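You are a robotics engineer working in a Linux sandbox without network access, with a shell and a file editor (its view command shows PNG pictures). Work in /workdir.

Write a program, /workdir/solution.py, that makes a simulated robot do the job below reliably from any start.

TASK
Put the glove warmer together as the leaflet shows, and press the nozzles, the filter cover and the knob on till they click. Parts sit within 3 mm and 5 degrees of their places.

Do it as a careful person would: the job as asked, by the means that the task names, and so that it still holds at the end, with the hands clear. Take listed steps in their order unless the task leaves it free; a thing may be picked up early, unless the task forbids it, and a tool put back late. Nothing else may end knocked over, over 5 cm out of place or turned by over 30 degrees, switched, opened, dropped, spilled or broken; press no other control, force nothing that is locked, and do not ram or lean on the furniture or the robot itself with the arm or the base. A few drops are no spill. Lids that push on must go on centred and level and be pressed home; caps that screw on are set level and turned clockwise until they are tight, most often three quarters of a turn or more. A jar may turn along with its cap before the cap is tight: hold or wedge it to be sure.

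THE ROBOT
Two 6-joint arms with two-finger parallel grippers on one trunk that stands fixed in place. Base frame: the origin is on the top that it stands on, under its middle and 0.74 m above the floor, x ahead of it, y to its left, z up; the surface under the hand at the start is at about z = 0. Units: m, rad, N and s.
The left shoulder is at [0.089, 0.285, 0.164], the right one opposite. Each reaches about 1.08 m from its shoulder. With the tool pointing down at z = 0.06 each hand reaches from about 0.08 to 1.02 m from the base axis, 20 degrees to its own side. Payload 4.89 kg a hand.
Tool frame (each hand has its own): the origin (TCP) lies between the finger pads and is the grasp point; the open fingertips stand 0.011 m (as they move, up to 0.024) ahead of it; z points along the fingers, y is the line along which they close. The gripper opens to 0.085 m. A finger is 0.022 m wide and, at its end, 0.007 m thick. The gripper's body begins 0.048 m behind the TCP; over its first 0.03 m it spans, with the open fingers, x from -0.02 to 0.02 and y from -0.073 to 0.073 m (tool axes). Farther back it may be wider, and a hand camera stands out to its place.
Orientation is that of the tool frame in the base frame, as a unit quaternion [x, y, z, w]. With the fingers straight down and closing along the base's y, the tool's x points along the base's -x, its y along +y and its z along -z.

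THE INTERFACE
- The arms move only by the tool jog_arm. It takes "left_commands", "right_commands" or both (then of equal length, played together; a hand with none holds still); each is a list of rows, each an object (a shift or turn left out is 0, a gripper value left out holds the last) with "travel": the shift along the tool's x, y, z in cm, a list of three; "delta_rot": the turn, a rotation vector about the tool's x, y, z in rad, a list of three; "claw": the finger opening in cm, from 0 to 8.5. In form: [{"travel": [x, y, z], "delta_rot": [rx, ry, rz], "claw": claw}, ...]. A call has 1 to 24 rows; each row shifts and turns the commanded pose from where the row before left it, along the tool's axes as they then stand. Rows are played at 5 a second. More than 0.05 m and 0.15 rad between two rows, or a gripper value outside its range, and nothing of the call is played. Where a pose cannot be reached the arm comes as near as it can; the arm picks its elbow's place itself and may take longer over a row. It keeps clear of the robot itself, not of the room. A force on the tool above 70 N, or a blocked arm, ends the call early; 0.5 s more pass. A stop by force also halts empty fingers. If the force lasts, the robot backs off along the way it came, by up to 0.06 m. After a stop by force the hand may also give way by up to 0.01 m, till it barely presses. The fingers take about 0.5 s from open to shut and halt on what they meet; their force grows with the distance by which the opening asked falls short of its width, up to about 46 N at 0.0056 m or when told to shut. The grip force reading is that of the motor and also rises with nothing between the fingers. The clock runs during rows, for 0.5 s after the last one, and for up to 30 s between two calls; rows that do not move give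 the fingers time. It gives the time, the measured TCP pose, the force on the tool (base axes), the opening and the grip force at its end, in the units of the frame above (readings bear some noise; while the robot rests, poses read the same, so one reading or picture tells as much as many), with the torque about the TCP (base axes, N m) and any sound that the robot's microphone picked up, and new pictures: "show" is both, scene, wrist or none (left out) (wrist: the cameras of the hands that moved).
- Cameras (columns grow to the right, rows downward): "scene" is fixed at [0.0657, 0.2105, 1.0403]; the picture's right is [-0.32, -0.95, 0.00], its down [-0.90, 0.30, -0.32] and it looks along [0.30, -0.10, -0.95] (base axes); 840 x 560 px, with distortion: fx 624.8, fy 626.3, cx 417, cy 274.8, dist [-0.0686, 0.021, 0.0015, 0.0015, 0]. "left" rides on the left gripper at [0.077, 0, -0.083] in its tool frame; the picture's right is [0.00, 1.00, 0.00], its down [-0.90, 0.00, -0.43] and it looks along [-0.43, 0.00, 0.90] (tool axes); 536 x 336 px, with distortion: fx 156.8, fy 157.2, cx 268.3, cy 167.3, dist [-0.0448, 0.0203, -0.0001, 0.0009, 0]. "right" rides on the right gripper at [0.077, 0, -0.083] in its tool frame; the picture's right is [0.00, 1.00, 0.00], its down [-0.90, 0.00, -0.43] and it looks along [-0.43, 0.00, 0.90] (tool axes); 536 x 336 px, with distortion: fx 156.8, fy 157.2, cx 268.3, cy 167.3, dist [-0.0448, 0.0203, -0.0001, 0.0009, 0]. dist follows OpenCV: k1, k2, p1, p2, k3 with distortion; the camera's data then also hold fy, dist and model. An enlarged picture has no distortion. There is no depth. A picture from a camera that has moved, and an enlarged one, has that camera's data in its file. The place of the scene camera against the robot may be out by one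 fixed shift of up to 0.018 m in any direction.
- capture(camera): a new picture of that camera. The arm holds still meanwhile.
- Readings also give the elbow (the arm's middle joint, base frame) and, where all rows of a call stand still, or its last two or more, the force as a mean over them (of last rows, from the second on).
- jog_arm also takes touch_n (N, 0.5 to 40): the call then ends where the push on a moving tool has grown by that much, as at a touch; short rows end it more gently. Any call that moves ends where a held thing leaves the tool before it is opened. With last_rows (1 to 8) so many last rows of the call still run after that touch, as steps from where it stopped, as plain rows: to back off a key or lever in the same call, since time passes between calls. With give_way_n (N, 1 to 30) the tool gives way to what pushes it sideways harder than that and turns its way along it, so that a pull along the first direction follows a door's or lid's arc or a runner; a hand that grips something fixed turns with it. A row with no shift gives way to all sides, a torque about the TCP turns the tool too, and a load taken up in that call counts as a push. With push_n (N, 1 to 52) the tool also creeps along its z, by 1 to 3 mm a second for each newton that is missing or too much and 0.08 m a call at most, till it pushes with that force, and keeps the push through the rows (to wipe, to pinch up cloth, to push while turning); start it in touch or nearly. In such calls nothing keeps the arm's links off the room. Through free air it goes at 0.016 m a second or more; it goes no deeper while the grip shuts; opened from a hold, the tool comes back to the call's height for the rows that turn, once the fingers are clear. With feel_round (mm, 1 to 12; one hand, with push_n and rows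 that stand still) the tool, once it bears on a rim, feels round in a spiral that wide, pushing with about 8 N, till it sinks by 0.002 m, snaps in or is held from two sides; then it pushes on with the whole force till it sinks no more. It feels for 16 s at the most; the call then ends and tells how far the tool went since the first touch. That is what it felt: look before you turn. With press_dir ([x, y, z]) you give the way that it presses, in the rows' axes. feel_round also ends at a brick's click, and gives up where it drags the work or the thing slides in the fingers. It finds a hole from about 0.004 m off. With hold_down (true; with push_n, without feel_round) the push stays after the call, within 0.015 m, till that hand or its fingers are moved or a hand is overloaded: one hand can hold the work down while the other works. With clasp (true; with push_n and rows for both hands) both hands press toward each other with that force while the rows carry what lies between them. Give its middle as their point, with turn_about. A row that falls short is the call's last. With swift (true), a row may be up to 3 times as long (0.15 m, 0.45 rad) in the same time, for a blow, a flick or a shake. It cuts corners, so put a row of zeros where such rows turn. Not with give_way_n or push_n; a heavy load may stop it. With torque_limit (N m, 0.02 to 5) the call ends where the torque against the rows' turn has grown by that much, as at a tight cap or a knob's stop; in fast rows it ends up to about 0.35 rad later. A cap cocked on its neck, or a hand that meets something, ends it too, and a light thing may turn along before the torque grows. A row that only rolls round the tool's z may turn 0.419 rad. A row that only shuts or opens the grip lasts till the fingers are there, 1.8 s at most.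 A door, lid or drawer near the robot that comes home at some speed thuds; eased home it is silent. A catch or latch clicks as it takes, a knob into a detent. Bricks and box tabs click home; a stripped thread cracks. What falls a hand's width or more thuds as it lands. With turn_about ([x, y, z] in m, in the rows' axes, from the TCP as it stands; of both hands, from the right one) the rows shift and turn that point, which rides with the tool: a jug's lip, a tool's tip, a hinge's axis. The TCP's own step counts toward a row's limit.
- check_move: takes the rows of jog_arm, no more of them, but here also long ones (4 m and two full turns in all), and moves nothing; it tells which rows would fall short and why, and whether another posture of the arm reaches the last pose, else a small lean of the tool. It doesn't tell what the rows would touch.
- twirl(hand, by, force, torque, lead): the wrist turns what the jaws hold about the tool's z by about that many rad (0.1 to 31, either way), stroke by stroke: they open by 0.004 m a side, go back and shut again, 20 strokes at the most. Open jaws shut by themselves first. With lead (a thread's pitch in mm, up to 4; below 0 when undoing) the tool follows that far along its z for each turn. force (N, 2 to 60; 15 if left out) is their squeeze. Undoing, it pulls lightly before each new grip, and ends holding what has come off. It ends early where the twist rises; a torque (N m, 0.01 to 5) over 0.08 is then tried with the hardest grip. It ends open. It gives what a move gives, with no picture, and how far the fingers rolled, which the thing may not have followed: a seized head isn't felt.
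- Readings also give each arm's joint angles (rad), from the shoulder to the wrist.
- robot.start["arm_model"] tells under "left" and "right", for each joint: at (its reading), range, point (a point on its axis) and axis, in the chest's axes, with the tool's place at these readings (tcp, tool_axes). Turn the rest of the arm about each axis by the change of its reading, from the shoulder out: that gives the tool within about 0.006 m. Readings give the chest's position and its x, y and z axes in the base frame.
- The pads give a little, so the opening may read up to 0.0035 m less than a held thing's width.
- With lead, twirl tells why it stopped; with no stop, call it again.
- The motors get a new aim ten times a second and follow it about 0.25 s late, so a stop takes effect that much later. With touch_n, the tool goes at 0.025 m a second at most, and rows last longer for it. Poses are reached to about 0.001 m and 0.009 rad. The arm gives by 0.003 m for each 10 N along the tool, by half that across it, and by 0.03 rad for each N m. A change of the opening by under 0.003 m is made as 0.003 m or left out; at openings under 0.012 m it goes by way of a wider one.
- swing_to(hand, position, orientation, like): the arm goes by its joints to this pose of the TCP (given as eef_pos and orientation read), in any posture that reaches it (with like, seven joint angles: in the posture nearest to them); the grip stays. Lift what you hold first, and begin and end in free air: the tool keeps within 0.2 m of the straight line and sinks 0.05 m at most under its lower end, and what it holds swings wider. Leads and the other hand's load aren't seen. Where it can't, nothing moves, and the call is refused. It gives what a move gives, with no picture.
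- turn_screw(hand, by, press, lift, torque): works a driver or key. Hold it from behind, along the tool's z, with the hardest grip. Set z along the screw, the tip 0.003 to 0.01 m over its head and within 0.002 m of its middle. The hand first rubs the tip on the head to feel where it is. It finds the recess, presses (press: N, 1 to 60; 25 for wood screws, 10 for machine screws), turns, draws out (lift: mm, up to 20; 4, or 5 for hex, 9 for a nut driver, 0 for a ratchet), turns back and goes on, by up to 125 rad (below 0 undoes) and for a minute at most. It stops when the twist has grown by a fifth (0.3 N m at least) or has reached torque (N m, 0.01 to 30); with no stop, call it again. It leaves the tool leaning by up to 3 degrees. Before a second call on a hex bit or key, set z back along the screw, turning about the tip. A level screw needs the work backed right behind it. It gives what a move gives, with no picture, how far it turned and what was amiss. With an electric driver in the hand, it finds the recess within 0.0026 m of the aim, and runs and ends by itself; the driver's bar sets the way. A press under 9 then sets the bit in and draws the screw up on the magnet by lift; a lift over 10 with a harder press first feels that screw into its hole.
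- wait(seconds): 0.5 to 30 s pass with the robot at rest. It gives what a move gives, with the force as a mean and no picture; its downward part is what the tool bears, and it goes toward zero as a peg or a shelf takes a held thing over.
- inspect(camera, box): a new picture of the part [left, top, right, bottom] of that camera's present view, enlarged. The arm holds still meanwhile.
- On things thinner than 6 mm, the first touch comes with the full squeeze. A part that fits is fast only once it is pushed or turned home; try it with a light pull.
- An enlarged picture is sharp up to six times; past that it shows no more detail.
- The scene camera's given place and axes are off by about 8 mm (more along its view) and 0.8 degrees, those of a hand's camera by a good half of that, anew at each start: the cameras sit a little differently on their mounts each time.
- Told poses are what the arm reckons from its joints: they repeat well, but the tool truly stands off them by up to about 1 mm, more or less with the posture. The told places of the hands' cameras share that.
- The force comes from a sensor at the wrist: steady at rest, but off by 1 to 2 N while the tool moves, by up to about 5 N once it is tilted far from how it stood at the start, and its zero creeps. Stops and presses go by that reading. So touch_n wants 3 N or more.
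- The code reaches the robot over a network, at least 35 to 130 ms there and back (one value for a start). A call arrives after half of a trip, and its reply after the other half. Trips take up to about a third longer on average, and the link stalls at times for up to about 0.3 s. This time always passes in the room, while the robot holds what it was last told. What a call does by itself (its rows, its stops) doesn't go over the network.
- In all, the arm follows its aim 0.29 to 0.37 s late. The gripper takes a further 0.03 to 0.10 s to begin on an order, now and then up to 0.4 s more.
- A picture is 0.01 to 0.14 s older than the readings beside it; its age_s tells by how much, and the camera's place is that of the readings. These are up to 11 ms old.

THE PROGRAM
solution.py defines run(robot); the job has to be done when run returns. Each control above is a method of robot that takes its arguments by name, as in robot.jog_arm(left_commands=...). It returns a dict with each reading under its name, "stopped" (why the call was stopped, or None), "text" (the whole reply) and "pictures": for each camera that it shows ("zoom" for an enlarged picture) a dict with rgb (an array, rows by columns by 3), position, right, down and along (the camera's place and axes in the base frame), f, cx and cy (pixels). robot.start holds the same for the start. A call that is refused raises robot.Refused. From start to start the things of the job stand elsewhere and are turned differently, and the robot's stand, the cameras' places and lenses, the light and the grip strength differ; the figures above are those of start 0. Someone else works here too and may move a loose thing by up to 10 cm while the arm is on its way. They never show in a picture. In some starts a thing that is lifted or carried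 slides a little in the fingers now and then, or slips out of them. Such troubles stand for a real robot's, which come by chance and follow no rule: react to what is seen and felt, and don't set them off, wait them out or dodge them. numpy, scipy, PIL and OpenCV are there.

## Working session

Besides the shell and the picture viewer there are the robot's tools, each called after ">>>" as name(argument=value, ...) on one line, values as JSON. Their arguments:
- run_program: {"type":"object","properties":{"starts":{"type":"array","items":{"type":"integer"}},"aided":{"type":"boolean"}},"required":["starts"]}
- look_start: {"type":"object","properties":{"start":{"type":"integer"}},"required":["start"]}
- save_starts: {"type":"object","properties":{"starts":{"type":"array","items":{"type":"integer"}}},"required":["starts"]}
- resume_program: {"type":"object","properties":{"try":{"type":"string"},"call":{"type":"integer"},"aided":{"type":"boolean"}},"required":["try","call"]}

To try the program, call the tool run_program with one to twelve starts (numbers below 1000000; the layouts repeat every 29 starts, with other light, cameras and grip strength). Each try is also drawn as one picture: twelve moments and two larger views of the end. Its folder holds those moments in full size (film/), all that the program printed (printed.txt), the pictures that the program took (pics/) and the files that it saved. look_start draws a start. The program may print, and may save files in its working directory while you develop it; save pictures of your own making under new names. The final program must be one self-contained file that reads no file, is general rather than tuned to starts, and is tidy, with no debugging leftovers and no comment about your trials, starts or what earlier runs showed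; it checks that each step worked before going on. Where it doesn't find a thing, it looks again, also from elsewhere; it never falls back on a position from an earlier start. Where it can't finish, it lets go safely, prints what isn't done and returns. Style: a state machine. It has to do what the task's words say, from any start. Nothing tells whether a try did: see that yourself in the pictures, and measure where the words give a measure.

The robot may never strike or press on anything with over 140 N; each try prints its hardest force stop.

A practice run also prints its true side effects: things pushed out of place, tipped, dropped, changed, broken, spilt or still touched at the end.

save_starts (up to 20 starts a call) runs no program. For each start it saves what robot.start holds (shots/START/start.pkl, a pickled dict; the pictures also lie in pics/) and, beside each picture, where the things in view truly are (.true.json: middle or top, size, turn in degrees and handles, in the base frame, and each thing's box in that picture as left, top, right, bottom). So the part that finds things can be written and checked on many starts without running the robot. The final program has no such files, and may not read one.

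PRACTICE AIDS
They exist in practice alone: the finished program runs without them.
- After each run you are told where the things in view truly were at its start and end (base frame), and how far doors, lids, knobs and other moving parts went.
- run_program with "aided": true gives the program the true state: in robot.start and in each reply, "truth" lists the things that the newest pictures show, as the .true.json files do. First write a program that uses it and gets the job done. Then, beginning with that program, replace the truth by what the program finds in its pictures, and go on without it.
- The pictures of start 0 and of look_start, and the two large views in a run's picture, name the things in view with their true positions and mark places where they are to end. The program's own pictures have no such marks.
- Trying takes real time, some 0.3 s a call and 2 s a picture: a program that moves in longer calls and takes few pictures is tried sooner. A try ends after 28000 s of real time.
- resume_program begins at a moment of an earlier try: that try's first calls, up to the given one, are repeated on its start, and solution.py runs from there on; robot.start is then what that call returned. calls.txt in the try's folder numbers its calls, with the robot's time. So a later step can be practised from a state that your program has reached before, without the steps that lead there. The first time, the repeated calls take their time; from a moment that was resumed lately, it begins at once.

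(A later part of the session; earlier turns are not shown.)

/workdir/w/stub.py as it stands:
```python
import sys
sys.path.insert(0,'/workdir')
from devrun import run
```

>>> run_program(starts=[146,147,148,149,150,151,152,153,154,155,156,157])

```text
start 146: the program ran to its end; ended at 693 s after 468 calls; force stops 0; side effects: none; picture: runs/044_start146/film.png
truly, at the start (base frame, m): warmer base middle [0.256, 0.141, 0.04], turned -82.0 degrees; short tube middle [0.224, 0.37, 0.056], turned -85.0 degrees; long tube middle [0.421, 0.388, 0.083], turned -85.0 degrees; long tube middle [0.355, 0.382, 0.083], turned -85.0 degrees; short tube middle [0.29, 0.376, 0.056], turned -85.0 degrees; air filter middle [0.288, 0.517, 0.014], turned -91.0 degrees; drip tray middle [0.393, -0.094, 0.01], turned -93.0 degrees; nozzle middle [0.138, -0.147, 0.024], turned -94.0 degrees; nozzle middle [0.216, -0.074, 0.03], turned -90.0 degrees; nozzle middle [0.321, -0.165, 0.03], turned -75.0 degrees; nozzle middle [0.309, -0.064, 0.024], turned -93.0 degrees; filter cover middle [0.384, 0.51, 0.01], turned -106.0 degrees; timer knob middle [0.404, -0.223, 0.01], turned -90.0 degrees; leaflet middle [0.57, 0.043, 0.133], turned -84.0 degrees; tube holder middle [0.323, 0.379, 0.011], turned -85.0 degrees
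truly, at the end (base frame, m): warmer base middle [0.256, 0.141, 0.04], turned -82.0 degrees; short tube middle [0.281, 0.257, 0.105], turned -38.0 degrees; long tube middle [0.302, 0.11, 0.132], turned -140.0 degrees; long tube middle [0.292, 0.183, 0.132], turned -130.0 degrees; short tube middle [0.312, 0.036, 0.105], turned -147.0 degrees; air filter middle [0.207, 0.234, 0.069], turned -172.0 degrees; drip tray middle [0.221, 0.127, 0.065], turned -82.0 degrees; nozzle middle [0.311, 0.036, 0.164], turned -126.0 degrees; nozzle middle [0.292, 0.183, 0.225], turned -52.0 degrees; nozzle middle [0.302, 0.11, 0.225], turned -58.0 degrees; nozzle middle [0.281, 0.257, 0.165], turned -25.0 degrees; filter cover middle [0.206, 0.235, 0.079], turned -167.0 degrees; timer knob middle [0.235, 0.029, 0.067], turned -42.0 degrees
The glove warmer is put together.

start 147: the program ran to its end; ended at 691 s after 472 calls; force stops 0; side effects: none; picture: runs/044_start147/film.png
truly, at the start (base frame, m): warmer base middle [0.241, 0.165, 0.04], turned -82.0 degrees; short tube middle [0.217, 0.392, 0.056], turned -91.0 degrees; long tube middle [0.415, 0.388, 0.083], turned -91.0 degrees; long tube middle [0.349, 0.389, 0.083], turned -91.0 degrees; short tube middle [0.283, 0.39, 0.056], turned -91.0 degrees; air filter middle [0.202, 0.467, 0.014], turned -89.0 degrees; drip tray middle [0.412, -0.046, 0.01], turned -88.0 degrees; nozzle middle [0.229, -0.07, 0.024], turned -91.0 degrees; nozzle middle [0.14, -0.067, 0.03], turned -57.0 degrees; nozzle middle [0.316, -0.188, 0.03], turned -88.0 degrees; nozzle middle [0.301, -0.067, 0.024], turned -119.0 degrees; filter cover middle [0.444, 0.499, 0.01], turned -89.0 degrees; timer knob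 middle [0.422, -0.175, 0.01], turned -111.0 degrees; leaflet middle [0.583, 0.198, 0.133], turned -87.0 degrees; tube holder middle [0.316, 0.39, 0.011], turned -91.0 degrees
truly, at the end (base frame, m): warmer base middle [0.241, 0.165, 0.04], turned -82.0 degrees; short tube middle [0.268, 0.28, 0.105], turned -23.0 degrees; long tube middle [0.287, 0.134, 0.132], turned -143.0 degrees; long tube middle [0.277, 0.207, 0.132], turned -134.0 degrees; short tube middle [0.297, 0.06, 0.105], turned -114.0 degrees; air filter middle [0.193, 0.259, 0.069], turned 138.0 degrees; drip tray middle [0.206, 0.151, 0.065], turned -82.0 degrees; nozzle middle [0.268, 0.28, 0.164], turned -33.0 degrees; nozzle middle [0.287, 0.134, 0.225], turned -39.0 degrees; nozzle middle [0.277, 0.207, 0.225], turned -50.0 degrees; nozzle middle [0.297, 0.06, 0.164], turned -112.0 degrees; filter cover middle [0.193, 0.259, 0.079], turned -131.0 degrees; timer knob middle [0.22, 0.053, 0.067], turned -63.0 degrees; leaflet middle [0.583, 0.198, 0.133], turned -87.0 degrees
The glove warmer is put together.

start 148: the program ran to its end; ended at 693 s after 489 calls; force stops 0; side effects: none; picture: runs/044_start148/film.png
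truly, at the start (base frame, m): warmer base middle [0.239, 0.141, 0.04], turned -104.0 degrees; short tube middle [0.219, 0.365, 0.056], turned -87.0 degrees; long tube middle [0.416, 0.375, 0.083], turned -87.0 degrees; long tube middle [0.35, 0.372, 0.083], turned -87.0 degrees; short tube middle [0.285, 0.369, 0.056], turned -87.0 degrees; air filter middle [0.215, 0.467, 0.014], turned -70.0 degrees; drip tray middle [0.416, 0.001, 0.01], turned -81.0 degrees; nozzle middle [0.362, -0.131, 0.024], turned -96.0 degrees; nozzle middle [0.241, -0.088, 0.03], turned -79.0 degrees; nozzle middle [0.424, -0.124, 0.03], turned -73.0 degrees; nozzle middle [0.299, -0.109, 0.024], turned -95.0 degrees; filter cover middle [0.335, 0.509, 0.01], turned -95.0 degrees; timer knob middle [0.461, -0.193, 0.01], turned -129.0 degrees; leaflet middle [0.594, 0.167, 0.133], turned -91.0 degrees; tube holder middle [0.317, 0.37, 0.011], turned -87.0 degrees
truly, at the end (base frame, m): warmer base middle [0.239, 0.141, 0.04], turned -104.0 degrees; short tube middle [0.306, 0.239, 0.105], turned -51.0 degrees; long tube middle [0.271, 0.096, 0.132], turned -142.0 degrees; long tube middle [0.288, 0.167, 0.132], turned -129.0 degrees; short tube middle [0.253, 0.024, 0.105], turned -161.0 degrees; air filter middle [0.229, 0.246, 0.069], turned -143.0 degrees; drip tray middle [0.202, 0.143, 0.065], turned -104.0 degrees; nozzle middle [0.253, 0.024, 0.164], turned -100.0 degrees; nozzle middle [0.288, 0.167, 0.225], turned -53.0 degrees; nozzle middle [0.271, 0.096, 0.225], turned -38.0 degrees; nozzle middle [0.306, 0.239, 0.164], turned -49.0 degrees; filter cover middle [0.228, 0.247, 0.079], turned -150.0 degrees; timer knob middle [0.179, 0.045, 0.067], turned -89.0 degrees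; leaflet middle [0.594, 0.167, 0.133], turned -91.0 degrees
The glove warmer is put together.

start 149: the program ran to its end; ended at 740 s after 511 calls; force stops 0; side effects: none; picture: runs/044_start149/film.png
truly, at the start (base frame, m): warmer base middle [0.261, 0.149, 0.04], turned -79.0 degrees; short tube middle [0.215, 0.386, 0.056], turned -94.0 degrees; long tube middle [0.413, 0.371, 0.083], turned -94.0 degrees; long tube middle [0.347, 0.376, 0.083], turned -94.0 degrees; short tube middle [0.281, 0.381, 0.056], turned -94.0 degrees; air filter middle [0.232, 0.515, 0.014], turned -91.0 degrees; drip tray middle [0.419, -0.068, 0.01], turned -92.0 degrees; nozzle middle [0.111, -0.095, 0.024], turned -122.0 degrees; nozzle middle [0.312, -0.141, 0.03], turned -90.0 degrees; nozzle middle [0.291, -0.072, 0.024], turned -77.0 degrees; filter cover middle [0.37, 0.519, 0.01], turned -68.0 degrees; timer knob middle [0.484, -0.132, 0.01], turned -111.0 degrees; leaflet middle [0.569, 0.142, 0.133], turned -89.0 degrees; leaflet middle [0.851, 0.15, 0.133], turned 90.0 degrees; tube holder middle [0.314, 0.379, 0.011], turned -94.0 degrees
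truly, at the end (base frame, m): warmer base middle [0.261, 0.149, 0.04], turned -79.0 degrees; short tube middle [0.282, 0.266, 0.105], turned -23.0 degrees; long tube middle [0.308, 0.12, 0.132], turned -134.0 degrees; long tube middle [0.296, 0.193, 0.132], turned -134.0 degrees; short tube middle [0.322, 0.048, 0.105], turned -147.0 degrees; drip tray middle [0.227, 0.135, 0.065], turned -79.0 degrees; nozzle middle [0.322, 0.048, 0.165], turned -161.0 degrees; nozzle middle [0.308, 0.12, 0.225], turned -61.0 degrees; nozzle middle [0.296, 0.193, 0.225], turned -59.0 degrees; nozzle middle [0.282, 0.266, 0.164], turned -16.0 degrees; filter cover middle [0.208, 0.241, 0.079], turned -137.0 degrees; timer knob middle [0.246, 0.036, 0.067], turned -57.0 degrees
grasp: the short tube didn't come along
The glove warmer is put together.

start 150: the program ran to its end; ended at 713 s after 499 calls; force stops 0; side effects: none; picture: runs/044_start150/film.png
truly, at the start (base frame, m): warmer base middle [0.276, 0.152, 0.04], turned -88.0 degrees; short tube middle [0.176, 0.38, 0.056], turned -87.0 degrees; long tube middle [0.374, 0.389, 0.083], turned -87.0 degrees; long tube middle [0.308, 0.386, 0.083], turned -87.0 degrees; short tube middle [0.242, 0.383, 0.056], turned -87.0 degrees; air filter middle [0.204, 0.513, 0.014], turned -69.0 degrees; drip tray middle [0.433, 0.029, 0.01], turned -102.0 degrees; nozzle middle [0.253, -0.147, 0.024], turned -121.0 degrees; nozzle middle [0.124, 0.029, 0.03], turned -70.0 degrees; nozzle middle [0.205, -0.075, 0.03], turned -92.0 degrees; nozzle middle [0.315, -0.081, 0.024], turned -68.0 degrees; filter cover middle [0.343, 0.489, 0.01], turned -109.0 degrees; timer knob middle [0.326, -0.198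, 0.01], turned -120.0 degrees; leaflet middle [0.598, 0.177, 0.133], turned -89.0 degrees; tube holder middle [0.275, 0.385, 0.011], turned -87.0 degrees
truly, at the end (base frame, m): warmer base middle [0.276, 0.152, 0.04], turned -88.0 degrees; short tube middle [0.313, 0.264, 0.105], turned -34.0 degrees; long tube middle [0.319, 0.116, 0.132], turned -135.0 degrees; long tube middle [0.315, 0.19, 0.132], turned -135.0 degrees; short tube middle [0.322, 0.042, 0.105], turned -144.0 degrees; drip tray middle [0.239, 0.142, 0.065], turned -88.0 degrees; nozzle middle [0.313, 0.264, 0.164], turned -68.0 degrees; nozzle middle [0.319, 0.117, 0.225], turned 3.0 degrees; nozzle middle [0.315, 0.19, 0.226], turned -50.0 degrees; nozzle middle [0.322, 0.042, 0.164], turned -56.0 degrees; filter cover middle [0.236, 0.25, 0.079], turned 174.0 degrees; timer knob middle [0.244, 0.042, 0.067], turned -77.0 degrees; leaflet middle [0.598, 0.177, 0.133], turned -89.0 degrees
insert: the drip tray doesn't go in
The glove warmer is put together.

start 151: the program ran to its end; ended at 655 s after 475 calls; force stops 0; side effects: none; picture: runs/044_start151/film.png
truly, at the start (base frame, m): warmer base middle [0.272, 0.158, 0.04], turned -79.0 degrees; short tube middle [0.201, 0.38, 0.056], turned -87.0 degrees; long tube middle [0.398, 0.39, 0.083], turned -87.0 degrees; long tube middle [0.333, 0.387, 0.083], turned -87.0 degrees; short tube middle [0.267, 0.384, 0.056], turned -87.0 degrees; air filter middle [0.181, 0.503, 0.014], turned -57.0 degrees; drip tray middle [0.422, -0.048, 0.01], turned -89.0 degrees; nozzle middle [0.125, -0.149, 0.024], turned -95.0 degrees; nozzle middle [0.218, -0.076, 0.03], turned -85.0 degrees; nozzle middle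 [0.342, -0.166, 0.03], turned -64.0 degrees; nozzle middle [0.321, -0.093, 0.024], turned -74.0 degrees; filter cover middle [0.404, 0.506, 0.01], turned -96.0 degrees; timer knob middle [0.323, -0.257, 0.01], turned -82.0 degrees; leaflet middle [0.607, 0.111, 0.133], turned -87.0 degrees; leaflet middle [0.851, 0.15, 0.133], turned 90.0 degrees; tube holder middle [0.3, 0.385, 0.011], turned -87.0 degrees
truly, at the end (base frame, m): warmer base middle [0.272, 0.158, 0.04], turned -79.0 degrees; short tube middle [0.292, 0.275, 0.105], turned -37.0 degrees; long tube middle [0.32, 0.129, 0.132], turned -136.0 degrees; long tube middle [0.306, 0.202, 0.132], turned -126.0 degrees; short tube middle [0.335, 0.057, 0.105], turned -126.0 degrees; drip tray middle [0.238, 0.142, 0.065], turned -79.0 degrees; nozzle middle [0.335, 0.057, 0.164], turned -124.0 degrees; nozzle middle [0.306, 0.202, 0.225], turned -48.0 degrees; nozzle middle [0.32, 0.129, 0.225], turned -43.0 degrees; nozzle middle [0.292, 0.275, 0.165], turned -23.0 degrees; filter cover middle [0.218, 0.249, 0.079], turned -155.0 degrees; timer knob middle [0.258, 0.045, 0.067], turned -73.0 degrees
The glove warmer is put together.

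start 152: the program ran to its end; ended at 701 s after 486 calls; force stops 0; side effects: none; picture: runs/044_start152/film.png
truly, at the start (base frame, m): warmer base middle [0.325, 0.162, 0.04], turned -91.0 degrees; short tube middle [0.21, 0.37, 0.056], turned -84.0 degrees; long tube middle [0.407, 0.39, 0.083], turned -84.0 degrees; long tube middle [0.342, 0.383, 0.083], turned -84.0 degrees; short tube middle [0.276, 0.376, 0.056], turned -84.0 degrees; air filter middle [0.244, 0.501, 0.014], turned -70.0 degrees; drip tray middle [0.409, -0.088, 0.01], turned -90.0 degrees; nozzle middle [0.22, -0.169, 0.024], turned -127.0 degrees; nozzle middle [0.233, -0.091, 0.03], turned -108.0 degrees; nozzle middle [0.326, -0.193, 0.03], turned -90.0 degrees; nozzle middle [0.305, -0.045, 0.024], turned -74.0 degrees; filter cover middle [0.352, 0.475, 0.01], turned -88.0 degrees; timer knob middle [0.392, -0.237, 0.01], turned -58.0 degrees; leaflet middle [0.59, 0.168, 0.133], turned -97.0 degrees; tube holder middle [0.309, 0.38, 0.011], turned -84.0 degrees
truly, at the end (base frame, m): warmer base middle [0.325, 0.162, 0.04], turned -91.0 degrees; short tube middle [0.368, 0.273, 0.105], turned -16.0 degrees; long tube middle [0.366, 0.124, 0.132], turned -126.0 degrees; long tube middle [0.367, 0.198, 0.132], turned -124.0 degrees; short tube middle [0.366, 0.05, 0.105], turned -145.0 degrees; air filter middle [0.29, 0.261, 0.069], turned -170.0 degrees; drip tray middle [0.289, 0.154, 0.065], turned -91.0 degrees; nozzle middle [0.366, 0.05, 0.164], turned -147.0 degrees; nozzle middle [0.367, 0.198, 0.226], turned -98.0 degrees; nozzle middle [0.366, 0.124, 0.225], turned -61.0 degrees; nozzle middle [0.368, 0.273, 0.164], turned -74.0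 degrees; filter cover middle [0.291, 0.262, 0.079], turned -18.0 degrees; timer knob middle [0.289, 0.054, 0.067], turned 16.0 degrees; leaflet middle [0.59, 0.168, 0.133], turned -97.0 degrees
The glove warmer is put together.

start 153: the program ran to its end; ended at 670 s after 479 calls; force stops 0; side effects: none; picture: runs/044_start153/film.png
truly, at the start (base frame, m): warmer base middle [0.245, 0.153, 0.04], turned -79.0 degrees; short tube middle [0.24, 0.374, 0.056], turned -85.0 degrees; long tube middle [0.437, 0.391, 0.083], turned -85.0 degrees; long tube middle [0.371, 0.386, 0.083], turned -85.0 degrees; short tube middle [0.305, 0.38, 0.056], turned -85.0 degrees; drip tray middle [0.429, -0.075, 0.01], turned -88.0 degrees; nozzle middle [0.146, -0.169, 0.024], turned -97.0 degrees; nozzle middle [0.157, -0.055, 0.03], turned -61.0 degrees; nozzle middle [0.322, -0.162, 0.03], turned -114.0 degrees; nozzle middle [0.306, -0.089, 0.024], turned -55.0 degrees; filter cover middle [0.426, 0.496, 0.01], turned -77.0 degrees; timer knob middle [0.53, -0.15, 0.01], turned -100.0 degrees; leaflet middle [0.613, 0.122, 0.133], turned -93.0 degrees; tube holder middle [0.338, 0.383, 0.011], turned -85.0 degrees; leaflet middle [0.851, 0.15, 0.133], turned 90.0 degrees
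truly, at the end (base frame, m): warmer base middle [0.245, 0.153, 0.04], turned -79.0 degrees; short tube middle [0.265, 0.27, 0.105], turned -54.0 degrees; long tube middle [0.293, 0.125, 0.132], turned -135.0 degrees; long tube middle [0.279, 0.197, 0.132], turned -125.0 degrees; short tube middle [0.306, 0.051, 0.105], turned -146.0 degrees; drip tray middle [0.211, 0.139, 0.065], turned -80.0 degrees; nozzle middle [0.306, 0.051, 0.164], turned -126.0 degrees; nozzle middle [0.279, 0.197, 0.225], turned -10.0 degrees; nozzle middle [0.293, 0.125, 0.225], turned -96.0 degrees; nozzle middle [0.265, 0.27, 0.165], turned -1.0 degrees; filter cover middle [0.192, 0.245, 0.079], turned -127.0 degrees; timer knob middle [0.23, 0.041, 0.067], turned -39.0 degrees
The glove warmer is put together.

start 154: the program ran to its end; ended at 714 s after 485 calls; force stops 0; side effects: none; picture: runs/044_start154/film.png
truly, at the start (base frame, m): warmer base middle [0.322, 0.155, 0.04], turned -95.0 degrees; short tube middle [0.206, 0.378, 0.056], turned -88.0 degrees; long tube middle [0.404, 0.386, 0.083], turned -88.0 degrees; long tube middle [0.338, 0.383, 0.083], turned -88.0 degrees; short tube middle [0.272, 0.381, 0.056], turned -88.0 degrees; air filter middle [0.223, 0.509, 0.014], turned -118.0 degrees; drip tray middle [0.416, -0.096, 0.01], turned -80.0 degrees; nozzle middle [0.273, -0.202, 0.024], turned -58.0 degrees; nozzle middle [0.166, -0.068, 0.03], turned -72.0 degrees; nozzle middle [0.248, -0.085, 0.03], turned -97.0 degrees; filter cover middle [0.434, 0.483, 0.01], turned -106.0 degrees; timer knob middle [0.363, -0.228, 0.01], turned -64.0 degrees; leaflet middle [0.576, 0.054, 0.133], turned -93.0 degrees; leaflet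 middle [0.851, 0.15, 0.133], turned 90.0 degrees; clamp bar middle [1.015, 0.45, 0.012], turned 90.0 degrees
truly, at the end (base frame, m): warmer base middle [0.322, 0.155, 0.04], turned -95.0 degrees; short tube middle [0.373, 0.262, 0.105], turned 114.0 degrees; long tube middle [0.36, 0.115, 0.132], turned -133.0 degrees; long tube middle [0.367, 0.188, 0.132], turned -132.0 degrees; short tube middle [0.354, 0.04, 0.105], turned -143.0 degrees; drip tray middle [0.285, 0.15, 0.065], turned -95.0 degrees; nozzle middle [0.354, 0.04, 0.164], turned -43.0 degrees; nozzle middle [0.367, 0.188, 0.225], turned -27.0 degrees; nozzle middle [0.36, 0.114, 0.225], turned -92.0 degrees; nozzle middle [0.373, 0.262, 0.164], turned -100.0 degrees; filter cover middle [0.295, 0.257, 0.079], turned -140.0 degrees; timer knob middle [0.277, 0.05, 0.067], turned -19.0 degrees
The glove warmer is put together.

start 155: the program ran to its end; ended at 677 s after 472 calls; force stops 0; side effects: none; picture: runs/044_start155/film.png
truly, at the start (base frame, m): warmer base middle [0.283, 0.126, 0.04], turned -90.0 degrees; short tube middle [0.204, 0.335, 0.056], turned -81.0 degrees; long tube middle [0.399, 0.367, 0.083], turned -81.0 degrees; long tube middle [0.334, 0.356, 0.083], turned -81.0 degrees; short tube middle [0.269, 0.346, 0.056], turned -81.0 degrees; air filter middle [0.226, 0.469, 0.014], turned -75.0 degrees; drip tray middle [0.412, -0.07, 0.01], turned -79.0 degrees; nozzle middle [0.113, -0.101, 0.024], turned -53.0 degrees; nozzle middle [0.107, 0.006, 0.03], turned -74.0 degrees; nozzle middle [0.315, -0.193, 0.03], turned -91.0 degrees; nozzle middle [0.332, -0.086, 0.024], turned -110.0 degrees; filter cover middle [0.458, 0.494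, 0.01], turned -65.0 degrees; timer knob middle [0.416, -0.174, 0.01], turned -113.0 degrees; leaflet middle [0.578, 0.212, 0.133], turned -95.0 degrees; tube holder middle [0.302, 0.351, 0.011], turned -81.0 degrees; leaflet middle [0.851, 0.15, 0.133], turned 90.0 degrees
truly, at the end (base frame, m): warmer base middle [0.283, 0.126, 0.04], turned -90.0 degrees; short tube middle [0.325, 0.237, 0.105], turned -21.0 degrees; long tube middle [0.324, 0.089, 0.132], turned -131.0 degrees; long tube middle [0.325, 0.163, 0.132], turned -121.0 degrees; short tube middle [0.324, 0.015, 0.105], turned -132.0 degrees; drip tray middle [0.247, 0.117, 0.065], turned -90.0 degrees; nozzle middle [0.325, 0.237, 0.164], turned -73.0 degrees; nozzle middle [0.324, 0.089, 0.226], turned -104.0 degrees; nozzle middle [0.324, 0.163, 0.226], turned -62.0 degrees; nozzle middle [0.324, 0.015, 0.165], turned -102.0 degrees; filter cover middle [0.248, 0.226, 0.079], turned -116.0 degrees; timer knob middle [0.247, 0.018, 0.067], turned -73.0 degrees; leaflet middle [0.578, 0.212, 0.133], turned -95.0 degrees
insert: the drip tray doesn't go in
The glove warmer is put together.

start 156: the program ran to its end; ended at 655 s after 459 calls; force stops 0; side effects: none; picture: runs/044_start156/film.png
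truly, at the start (base frame, m): warmer base middle [0.276, 0.123, 0.04], turned -88.0 degrees; short tube middle [0.259, 0.359, 0.056], turned -83.0 degrees; long tube middle [0.455, 0.384, 0.083], turned -83.0 degrees; long tube middle [0.39, 0.376, 0.083], turned -83.0 degrees; short tube middle [0.325, 0.367, 0.056], turned -83.0 degrees; air filter middle [0.298, 0.483, 0.014], turned -58.0 degrees; drip tray middle [0.43, -0.075, 0.01], turned -95.0 degrees; nozzle middle [0.234, -0.161, 0.024], turned -85.0 degrees; nozzle middle [0.153, 0.04, 0.03], turned -95.0 degrees; nozzle middle [0.238, -0.073, 0.03], turned -102.0 degrees; nozzle middle [0.41, 0.064, 0.024], turned -70.0 degrees; filter cover middle [0.423, 0.498, 0.01], turned -122.0 degrees; timer knob middle [0.41, -0.197, 0.01], turned -93.0 degrees; leaflet middle [0.599, 0.046, 0.133], turned -96.0 degrees; tube holder middle [0.357, 0.372, 0.011], turned -83.0 degrees; leaflet middle [0.851, 0.15, 0.133], turned 90.0 degrees
truly, at the end (base frame, m): warmer base middle [0.276, 0.123, 0.04], turned -88.0 degrees; short tube middle [0.313, 0.235, 0.105], turned -31.0 degrees; long tube middle [0.319, 0.087, 0.132], turned -131.0 degrees; long tube middle [0.315, 0.162, 0.132], turned -130.0 degrees; short tube middle [0.321, 0.013, 0.105], turned -141.0 degrees; air filter middle [0.237, 0.221, 0.069], turned 173.0 degrees; drip tray middle [0.239, 0.114, 0.065], turned -88.0 degrees; nozzle middle [0.321, 0.013, 0.164], turned -74.0 degrees; nozzle middle [0.318, 0.087, 0.225], turned -114.0 degrees; nozzle middle [0.315, 0.162, 0.226], turned -69.0 degrees; nozzle middle [0.313, 0.235, 0.165], turned -59.0 degrees; filter cover middle [0.236, 0.221, 0.079], turned -179.0 degrees; timer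 knob middle [0.244, 0.013, 0.067], turned -52.0 degrees
The glove warmer is put together.

start 157: the program ran to its end; ended at 672 s after 472 calls; force stops 0; side effects: none; picture: runs/044_start157/film.png
truly, at the start (base frame, m): warmer base middle [0.269, 0.145, 0.04], turned -88.0 degrees; short tube middle [0.21, 0.36, 0.056], turned -90.0 degrees; long tube middle [0.408, 0.359, 0.083], turned -90.0 degrees; long tube middle [0.342, 0.36, 0.083], turned -90.0 degrees; short tube middle [0.276, 0.36, 0.056], turned -90.0 degrees; air filter middle [0.33, 0.49, 0.014], turned -92.0 degrees; drip tray middle [0.432, -0.011, 0.01], turned -78.0 degrees; nozzle middle [0.22, -0.149, 0.024], turned -105.0 degrees; nozzle middle [0.198, -0.061, 0.03], turned -78.0 degrees; nozzle middle [0.406, -0.12, 0.03], turned -77.0 degrees; nozzle middle [0.339, -0.096, 0.024], turned -71.0 degrees; filter cover middle [0.406, 0.503, 0.01], turned -104.0 degrees; timer knob middle [0.392, -0.225, 0.01], turned -80.0 degrees; leaflet middle [0.595, 0.224, 0.133], turned -89.0 degrees; tube holder middle [0.309, 0.36, 0.011], turned -90.0 degrees
truly, at the end (base frame, m): warmer base middle [0.269, 0.145, 0.04], turned -88.0 degrees; short tube middle [0.307, 0.258, 0.105], turned -17.0 degrees; long tube middle [0.312, 0.111, 0.132], turned -129.0 degrees; long tube middle [0.309, 0.185, 0.132], turned -128.0 degrees; short tube middle [0.314, 0.036, 0.105], turned -148.0 degrees; air filter middle [0.231, 0.244, 0.069], turned -180.0 degrees; drip tray middle [0.233, 0.136, 0.065], turned -88.0 degrees; nozzle middle [0.314, 0.036, 0.164], turned -74.0 degrees; nozzle middle [0.309, 0.185, 0.225], turned -36.0 degrees; nozzle middle [0.311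, 0.111, 0.225], turned -47.0 degrees; nozzle middle [0.307, 0.258, 0.164], turned 12.0 degrees; filter cover middle [0.23, 0.244, 0.079], turned -152.0 degrees; timer knob middle [0.237, 0.036, 0.067], turned -37.0 degrees; leaflet middle [0.595, 0.224, 0.133], turned -89.0 degrees
approach: the teal nozzle has been moved
The glove warmer is put together.
```

```bash
cd /workdir && echo '{"97":3}' > w/drop.json && cp w/stub.py solution.py
```

```text
(no output)
```

>>> run_program(starts=[150,155], aided=true)

```text
start 150: the program ran to its end; ended at 318 s after 205 calls; force stops 0; side effects: none; picture: runs/045_start150/film.png
truly, at the start (base frame, m): warmer base middle [0.276, 0.152, 0.04], turned -88.0 degrees; short tube middle [0.176, 0.38, 0.056], turned -87.0 degrees; long tube middle [0.374, 0.389, 0.083], turned -87.0 degrees; long tube middle [0.308, 0.386, 0.083], turned -87.0 degrees; short tube middle [0.242, 0.383, 0.056], turned -87.0 degrees; air filter middle [0.204, 0.513, 0.014], turned -69.0 degrees; drip tray middle [0.433, 0.029, 0.01], turned -102.0 degrees; nozzle middle [0.253, -0.147, 0.024], turned -121.0 degrees; nozzle middle [0.124, 0.029, 0.03], turned -70.0 degrees; nozzle middle [0.205, -0.075, 0.03], turned -92.0 degrees; nozzle middle [0.315, -0.081, 0.024], turned -68.0 degrees; filter cover middle [0.343, 0.489, 0.01], turned -109.0 degrees; timer knob middle [0.326, -0.198, 0.01], turned -120.0 degrees; leaflet middle [0.598, 0.177, 0.133], turned -89.0 degrees; tube holder middle [0.275, 0.385, 0.011], turned -87.0 degrees
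truly, at the end (base frame, m): warmer base middle [0.276, 0.152, 0.04], turned -88.0 degrees; short tube middle [0.176, 0.38, 0.056], turned -87.0 degrees; long tube middle [0.374, 0.389, 0.083], turned -87.0 degrees; long tube middle [0.308, 0.386, 0.083], turned -87.0 degrees; short tube middle [0.242, 0.383, 0.056], turned -87.0 degrees; drip tray middle [0.24, 0.143, 0.065], turned -88.0 degrees; nozzle middle [0.253, -0.147, 0.024], turned -121.0 degrees; nozzle middle [0.124, 0.029, 0.03], turned -70.0 degrees; nozzle middle [0.205, -0.075, 0.03], turned -92.0 degrees; nozzle middle [0.315, -0.081, 0.024], turned -68.0 degrees; filter cover middle [0.236, 0.25, 0.079], turned 173.0 degrees; timer knob middle [0.244, 0.042, 0.067], turned -77.0 degrees; leaflet middle [0.598, 0.177, 0.133], turned -89.0 degrees
Not done: long tube, long tube, short tube, short tube, orange nozzle, orange nozzle, teal nozzle, teal nozzle.

start 155: the program ran to its end; ended at 362 s after 230 calls; force stops 0; side effects: none; picture: runs/045_start155/film.png
truly, at the start (base frame, m): warmer base middle [0.283, 0.126, 0.04], turned -90.0 degrees; short tube middle [0.204, 0.335, 0.056], turned -81.0 degrees; long tube middle [0.399, 0.367, 0.083], turned -81.0 degrees; long tube middle [0.334, 0.356, 0.083], turned -81.0 degrees; short tube middle [0.269, 0.346, 0.056], turned -81.0 degrees; air filter middle [0.226, 0.469, 0.014], turned -75.0 degrees; drip tray middle [0.412, -0.07, 0.01], turned -79.0 degrees; nozzle middle [0.113, -0.101, 0.024], turned -53.0 degrees; nozzle middle [0.107, 0.006, 0.03], turned -74.0 degrees; nozzle middle [0.315, -0.193, 0.03], turned -91.0 degrees; nozzle middle [0.332, -0.086, 0.024], turned -110.0 degrees; filter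 cover middle [0.458, 0.494, 0.01], turned -65.0 degrees; timer knob middle [0.416, -0.174, 0.01], turned -113.0 degrees; leaflet middle [0.578, 0.212, 0.133], turned -95.0 degrees; tube holder middle [0.302, 0.351, 0.011], turned -81.0 degrees; leaflet middle [0.851, 0.15, 0.133], turned 90.0 degrees
truly, at the end (base frame, m): warmer base middle [0.231, 0.112, 0.04], turned -92.0 degrees; short tube middle [0.204, 0.335, 0.056], turned -81.0 degrees; long tube middle [0.399, 0.367, 0.083], turned -81.0 degrees; long tube middle [0.334, 0.356, 0.083], turned -81.0 degrees; short tube middle [0.269, 0.346, 0.056], turned -81.0 degrees; drip tray middle [0.195, 0.106, 0.065], turned -93.0 degrees; nozzle middle [0.113, -0.101, 0.024], turned -53.0 degrees; nozzle middle [0.107, 0.006, 0.03], turned -74.0 degrees; nozzle middle [0.315, -0.193, 0.03], turned -91.0 degrees; nozzle middle [0.332, -0.086, 0.024], turned -110.0 degrees; filter cover middle [0.2, 0.213, 0.079], turned -127.0 degrees; timer knob middle [0.191, 0.005, 0.067], turned -75.0 degrees; leaflet middle [0.578, 0.212, 0.133], turned -95.0 degrees
calibrate: the views of the base don't agree
Not done: long tube, long tube, short tube, short tube, orange nozzle, orange nozzle, teal nozzle, teal nozzle.
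```

```bash
cd /workdir && cp w/solution_v36.py solution.py; for r in $(ls -d runs/* | tail -2); do echo == $r; awk '/== drip tray/{f=1} f' $r/log.txt | cut -c1-170 | head -30; done
```

```text
== runs/045_start150
plan [168-167] t=262.6 cpu 0.4 == drip tray left cost 1.7 lean -10 pick 78 at [0.433 0.029 0.   ] 
    #173 base(1) sup 0.91 sight 0.38 moved -0.6 -2.6 yaw -87.82 | err -0.2 -1.7 yaw -88.0
    #175 drip tray sup 0.96 sight 1.00 moved -0.5 -1.7 0.0 tilt 0.0 | err -0.9 -1.4 -0.0 tilt 0
    STILL?
    #179 drip tray sup 0.76 sight 1.00 moved -0.3 -0.7 0.0 tilt 0.0 | err -1.3 -2.1 -0.0 tilt 0
grasp [176-181] t=287.9 cpu 0.1 gap 0.0499
    #185 base(1) sup 0.79 sight 0.44 moved -0.8 -2.2 yaw -87.71 | err -0.5 -1.3 yaw -88.0
    #187 drip tray sup 0.98 sight 0.78 moved 0.7 -0.6 -0.1 tilt 0.9 | err -0.8 -2.4 -0.6 tilt 0
    #192 base(1) sup 0.82 sight 0.35 moved -0.3 0.4 yaw -87.91 | err -0.8 -0.9 yaw -88.0
insert [188-192] t=299.9 cpu 0.1 off -0.1 0.0 0.3 rot -0.0 -0.1 0.2 F [ 1.  -1.1  1.1] -> PRESS
    peak [0.1, -1.7, 15.1] at 0.5 -0.2 -0.7 end 0.5 -0.2 -0.7 4 False
press [193-196] t=305.0 cpu 0.0 off 0.4 -0.1 -0.4 rot -0.2 -0.1 0.2 F [ 1.  -1.2  2. ] -> RELEASE
    #200 drip tray sup 0.97 sight 1.00 moved 0.6 1.2 0.0 tilt 0.0 | err -0.5 -0.6 -0.0 tilt 0
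plan [201-200] t=308.7 cpu 0.0 
    #204 base(1) sup 0.86 sight 0.92 moved -0.1 0.3 yaw -87.57 | err -0.6 -1.0 yaw -88.0
inspect [201-204] t=314.8 cpu 0.3 
Not done: long tube, long tube, short tube, short tube, orange nozzle, orange nozzle, teal nozzle, teal nozzle.
finish [205-205] t=318.2 cpu 0.0 
== runs/045_start155
plan [190-189] t=301.5 cpu 0.4 == drip tray left cost 2.7 lean -10 pick 98 at [ 0.412 -0.071  0.   ] 
    #195 base(1) sup 0.98 sight 0.15 moved 0.3 -0.4 yaw -92.23 | err 0.5 -0.2 yaw -92.0
    #197 drip tray sup 0.99 sight 1.00 moved 0.2 -0.4 0.0 tilt 0.0 | err 0.6 -1.5 0.0 tilt 0
    STILL?
    #202 drip tray sup 0.86 sight 1.00 moved 0.4 -0.4 0.0 tilt 0.0 | err 1.0 -1.9 0.0 tilt 0
grasp [198-204] t=328.2 cpu 0.1 gap 0.0499
    #208 base(1) sup 0.85 sight 0.45 moved 0.3 -0.7 yaw -92.39 | err 0.5 -0.6 yaw -92.0
    #210 drip tray sup 0.96 sight 0.78 moved 0.7 -0.2 -0.1 tilt 1.1 | err -0.0 -1.3 -0.2 tilt 0
    #216 base(1) sup 0.81 sight 0.40 moved -0.2 0.5 yaw -92.42 | err 0.3 -0.1 yaw -92.0
insert [211-216] t=341.9 cpu 0.1 off 0.2 0.1 0.6 rot 0.2 -0.1 0.1 F [-0.4 -1.3  0.9] -> PRESS
    peak [-4.4, -0.7, 20.3] at 0.6 -0.1 -0.8 end 0.6 -0.1 -0.8 5 False
press [217-221] t=348.3 cpu 0.0 off 0.8 0.0 -0.0 rot -0.6 0.5 -0.4 F [-0.9 -1.6  1.2] -> RELEASE
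    #225 drip tray sup 0.98 sight 1.00 moved 1.0 0.8 0.0 tilt 0.0 | err 0.2 -0.3 -0.0 tilt 0
plan [226-225] t=351.9 cpu 0.0 
    #229 base(1) sup 0.93 sight 0.91 moved -0.7 -0.1 yaw -92.44 | err -0.2 -0.7 yaw -92.0
inspect [226-229] t=358.4 cpu 0.3 
Not done: long tube, long tube, short tube, short tube, orange nozzle, orange nozzle, teal nozzle, teal nozzle.
finish [230-230] t=362.2 cpu 0.0 
```

```bash
cd /workdir && rm -f w/drop.json && cmp solution.py main.py
```

```text
(no output)
```

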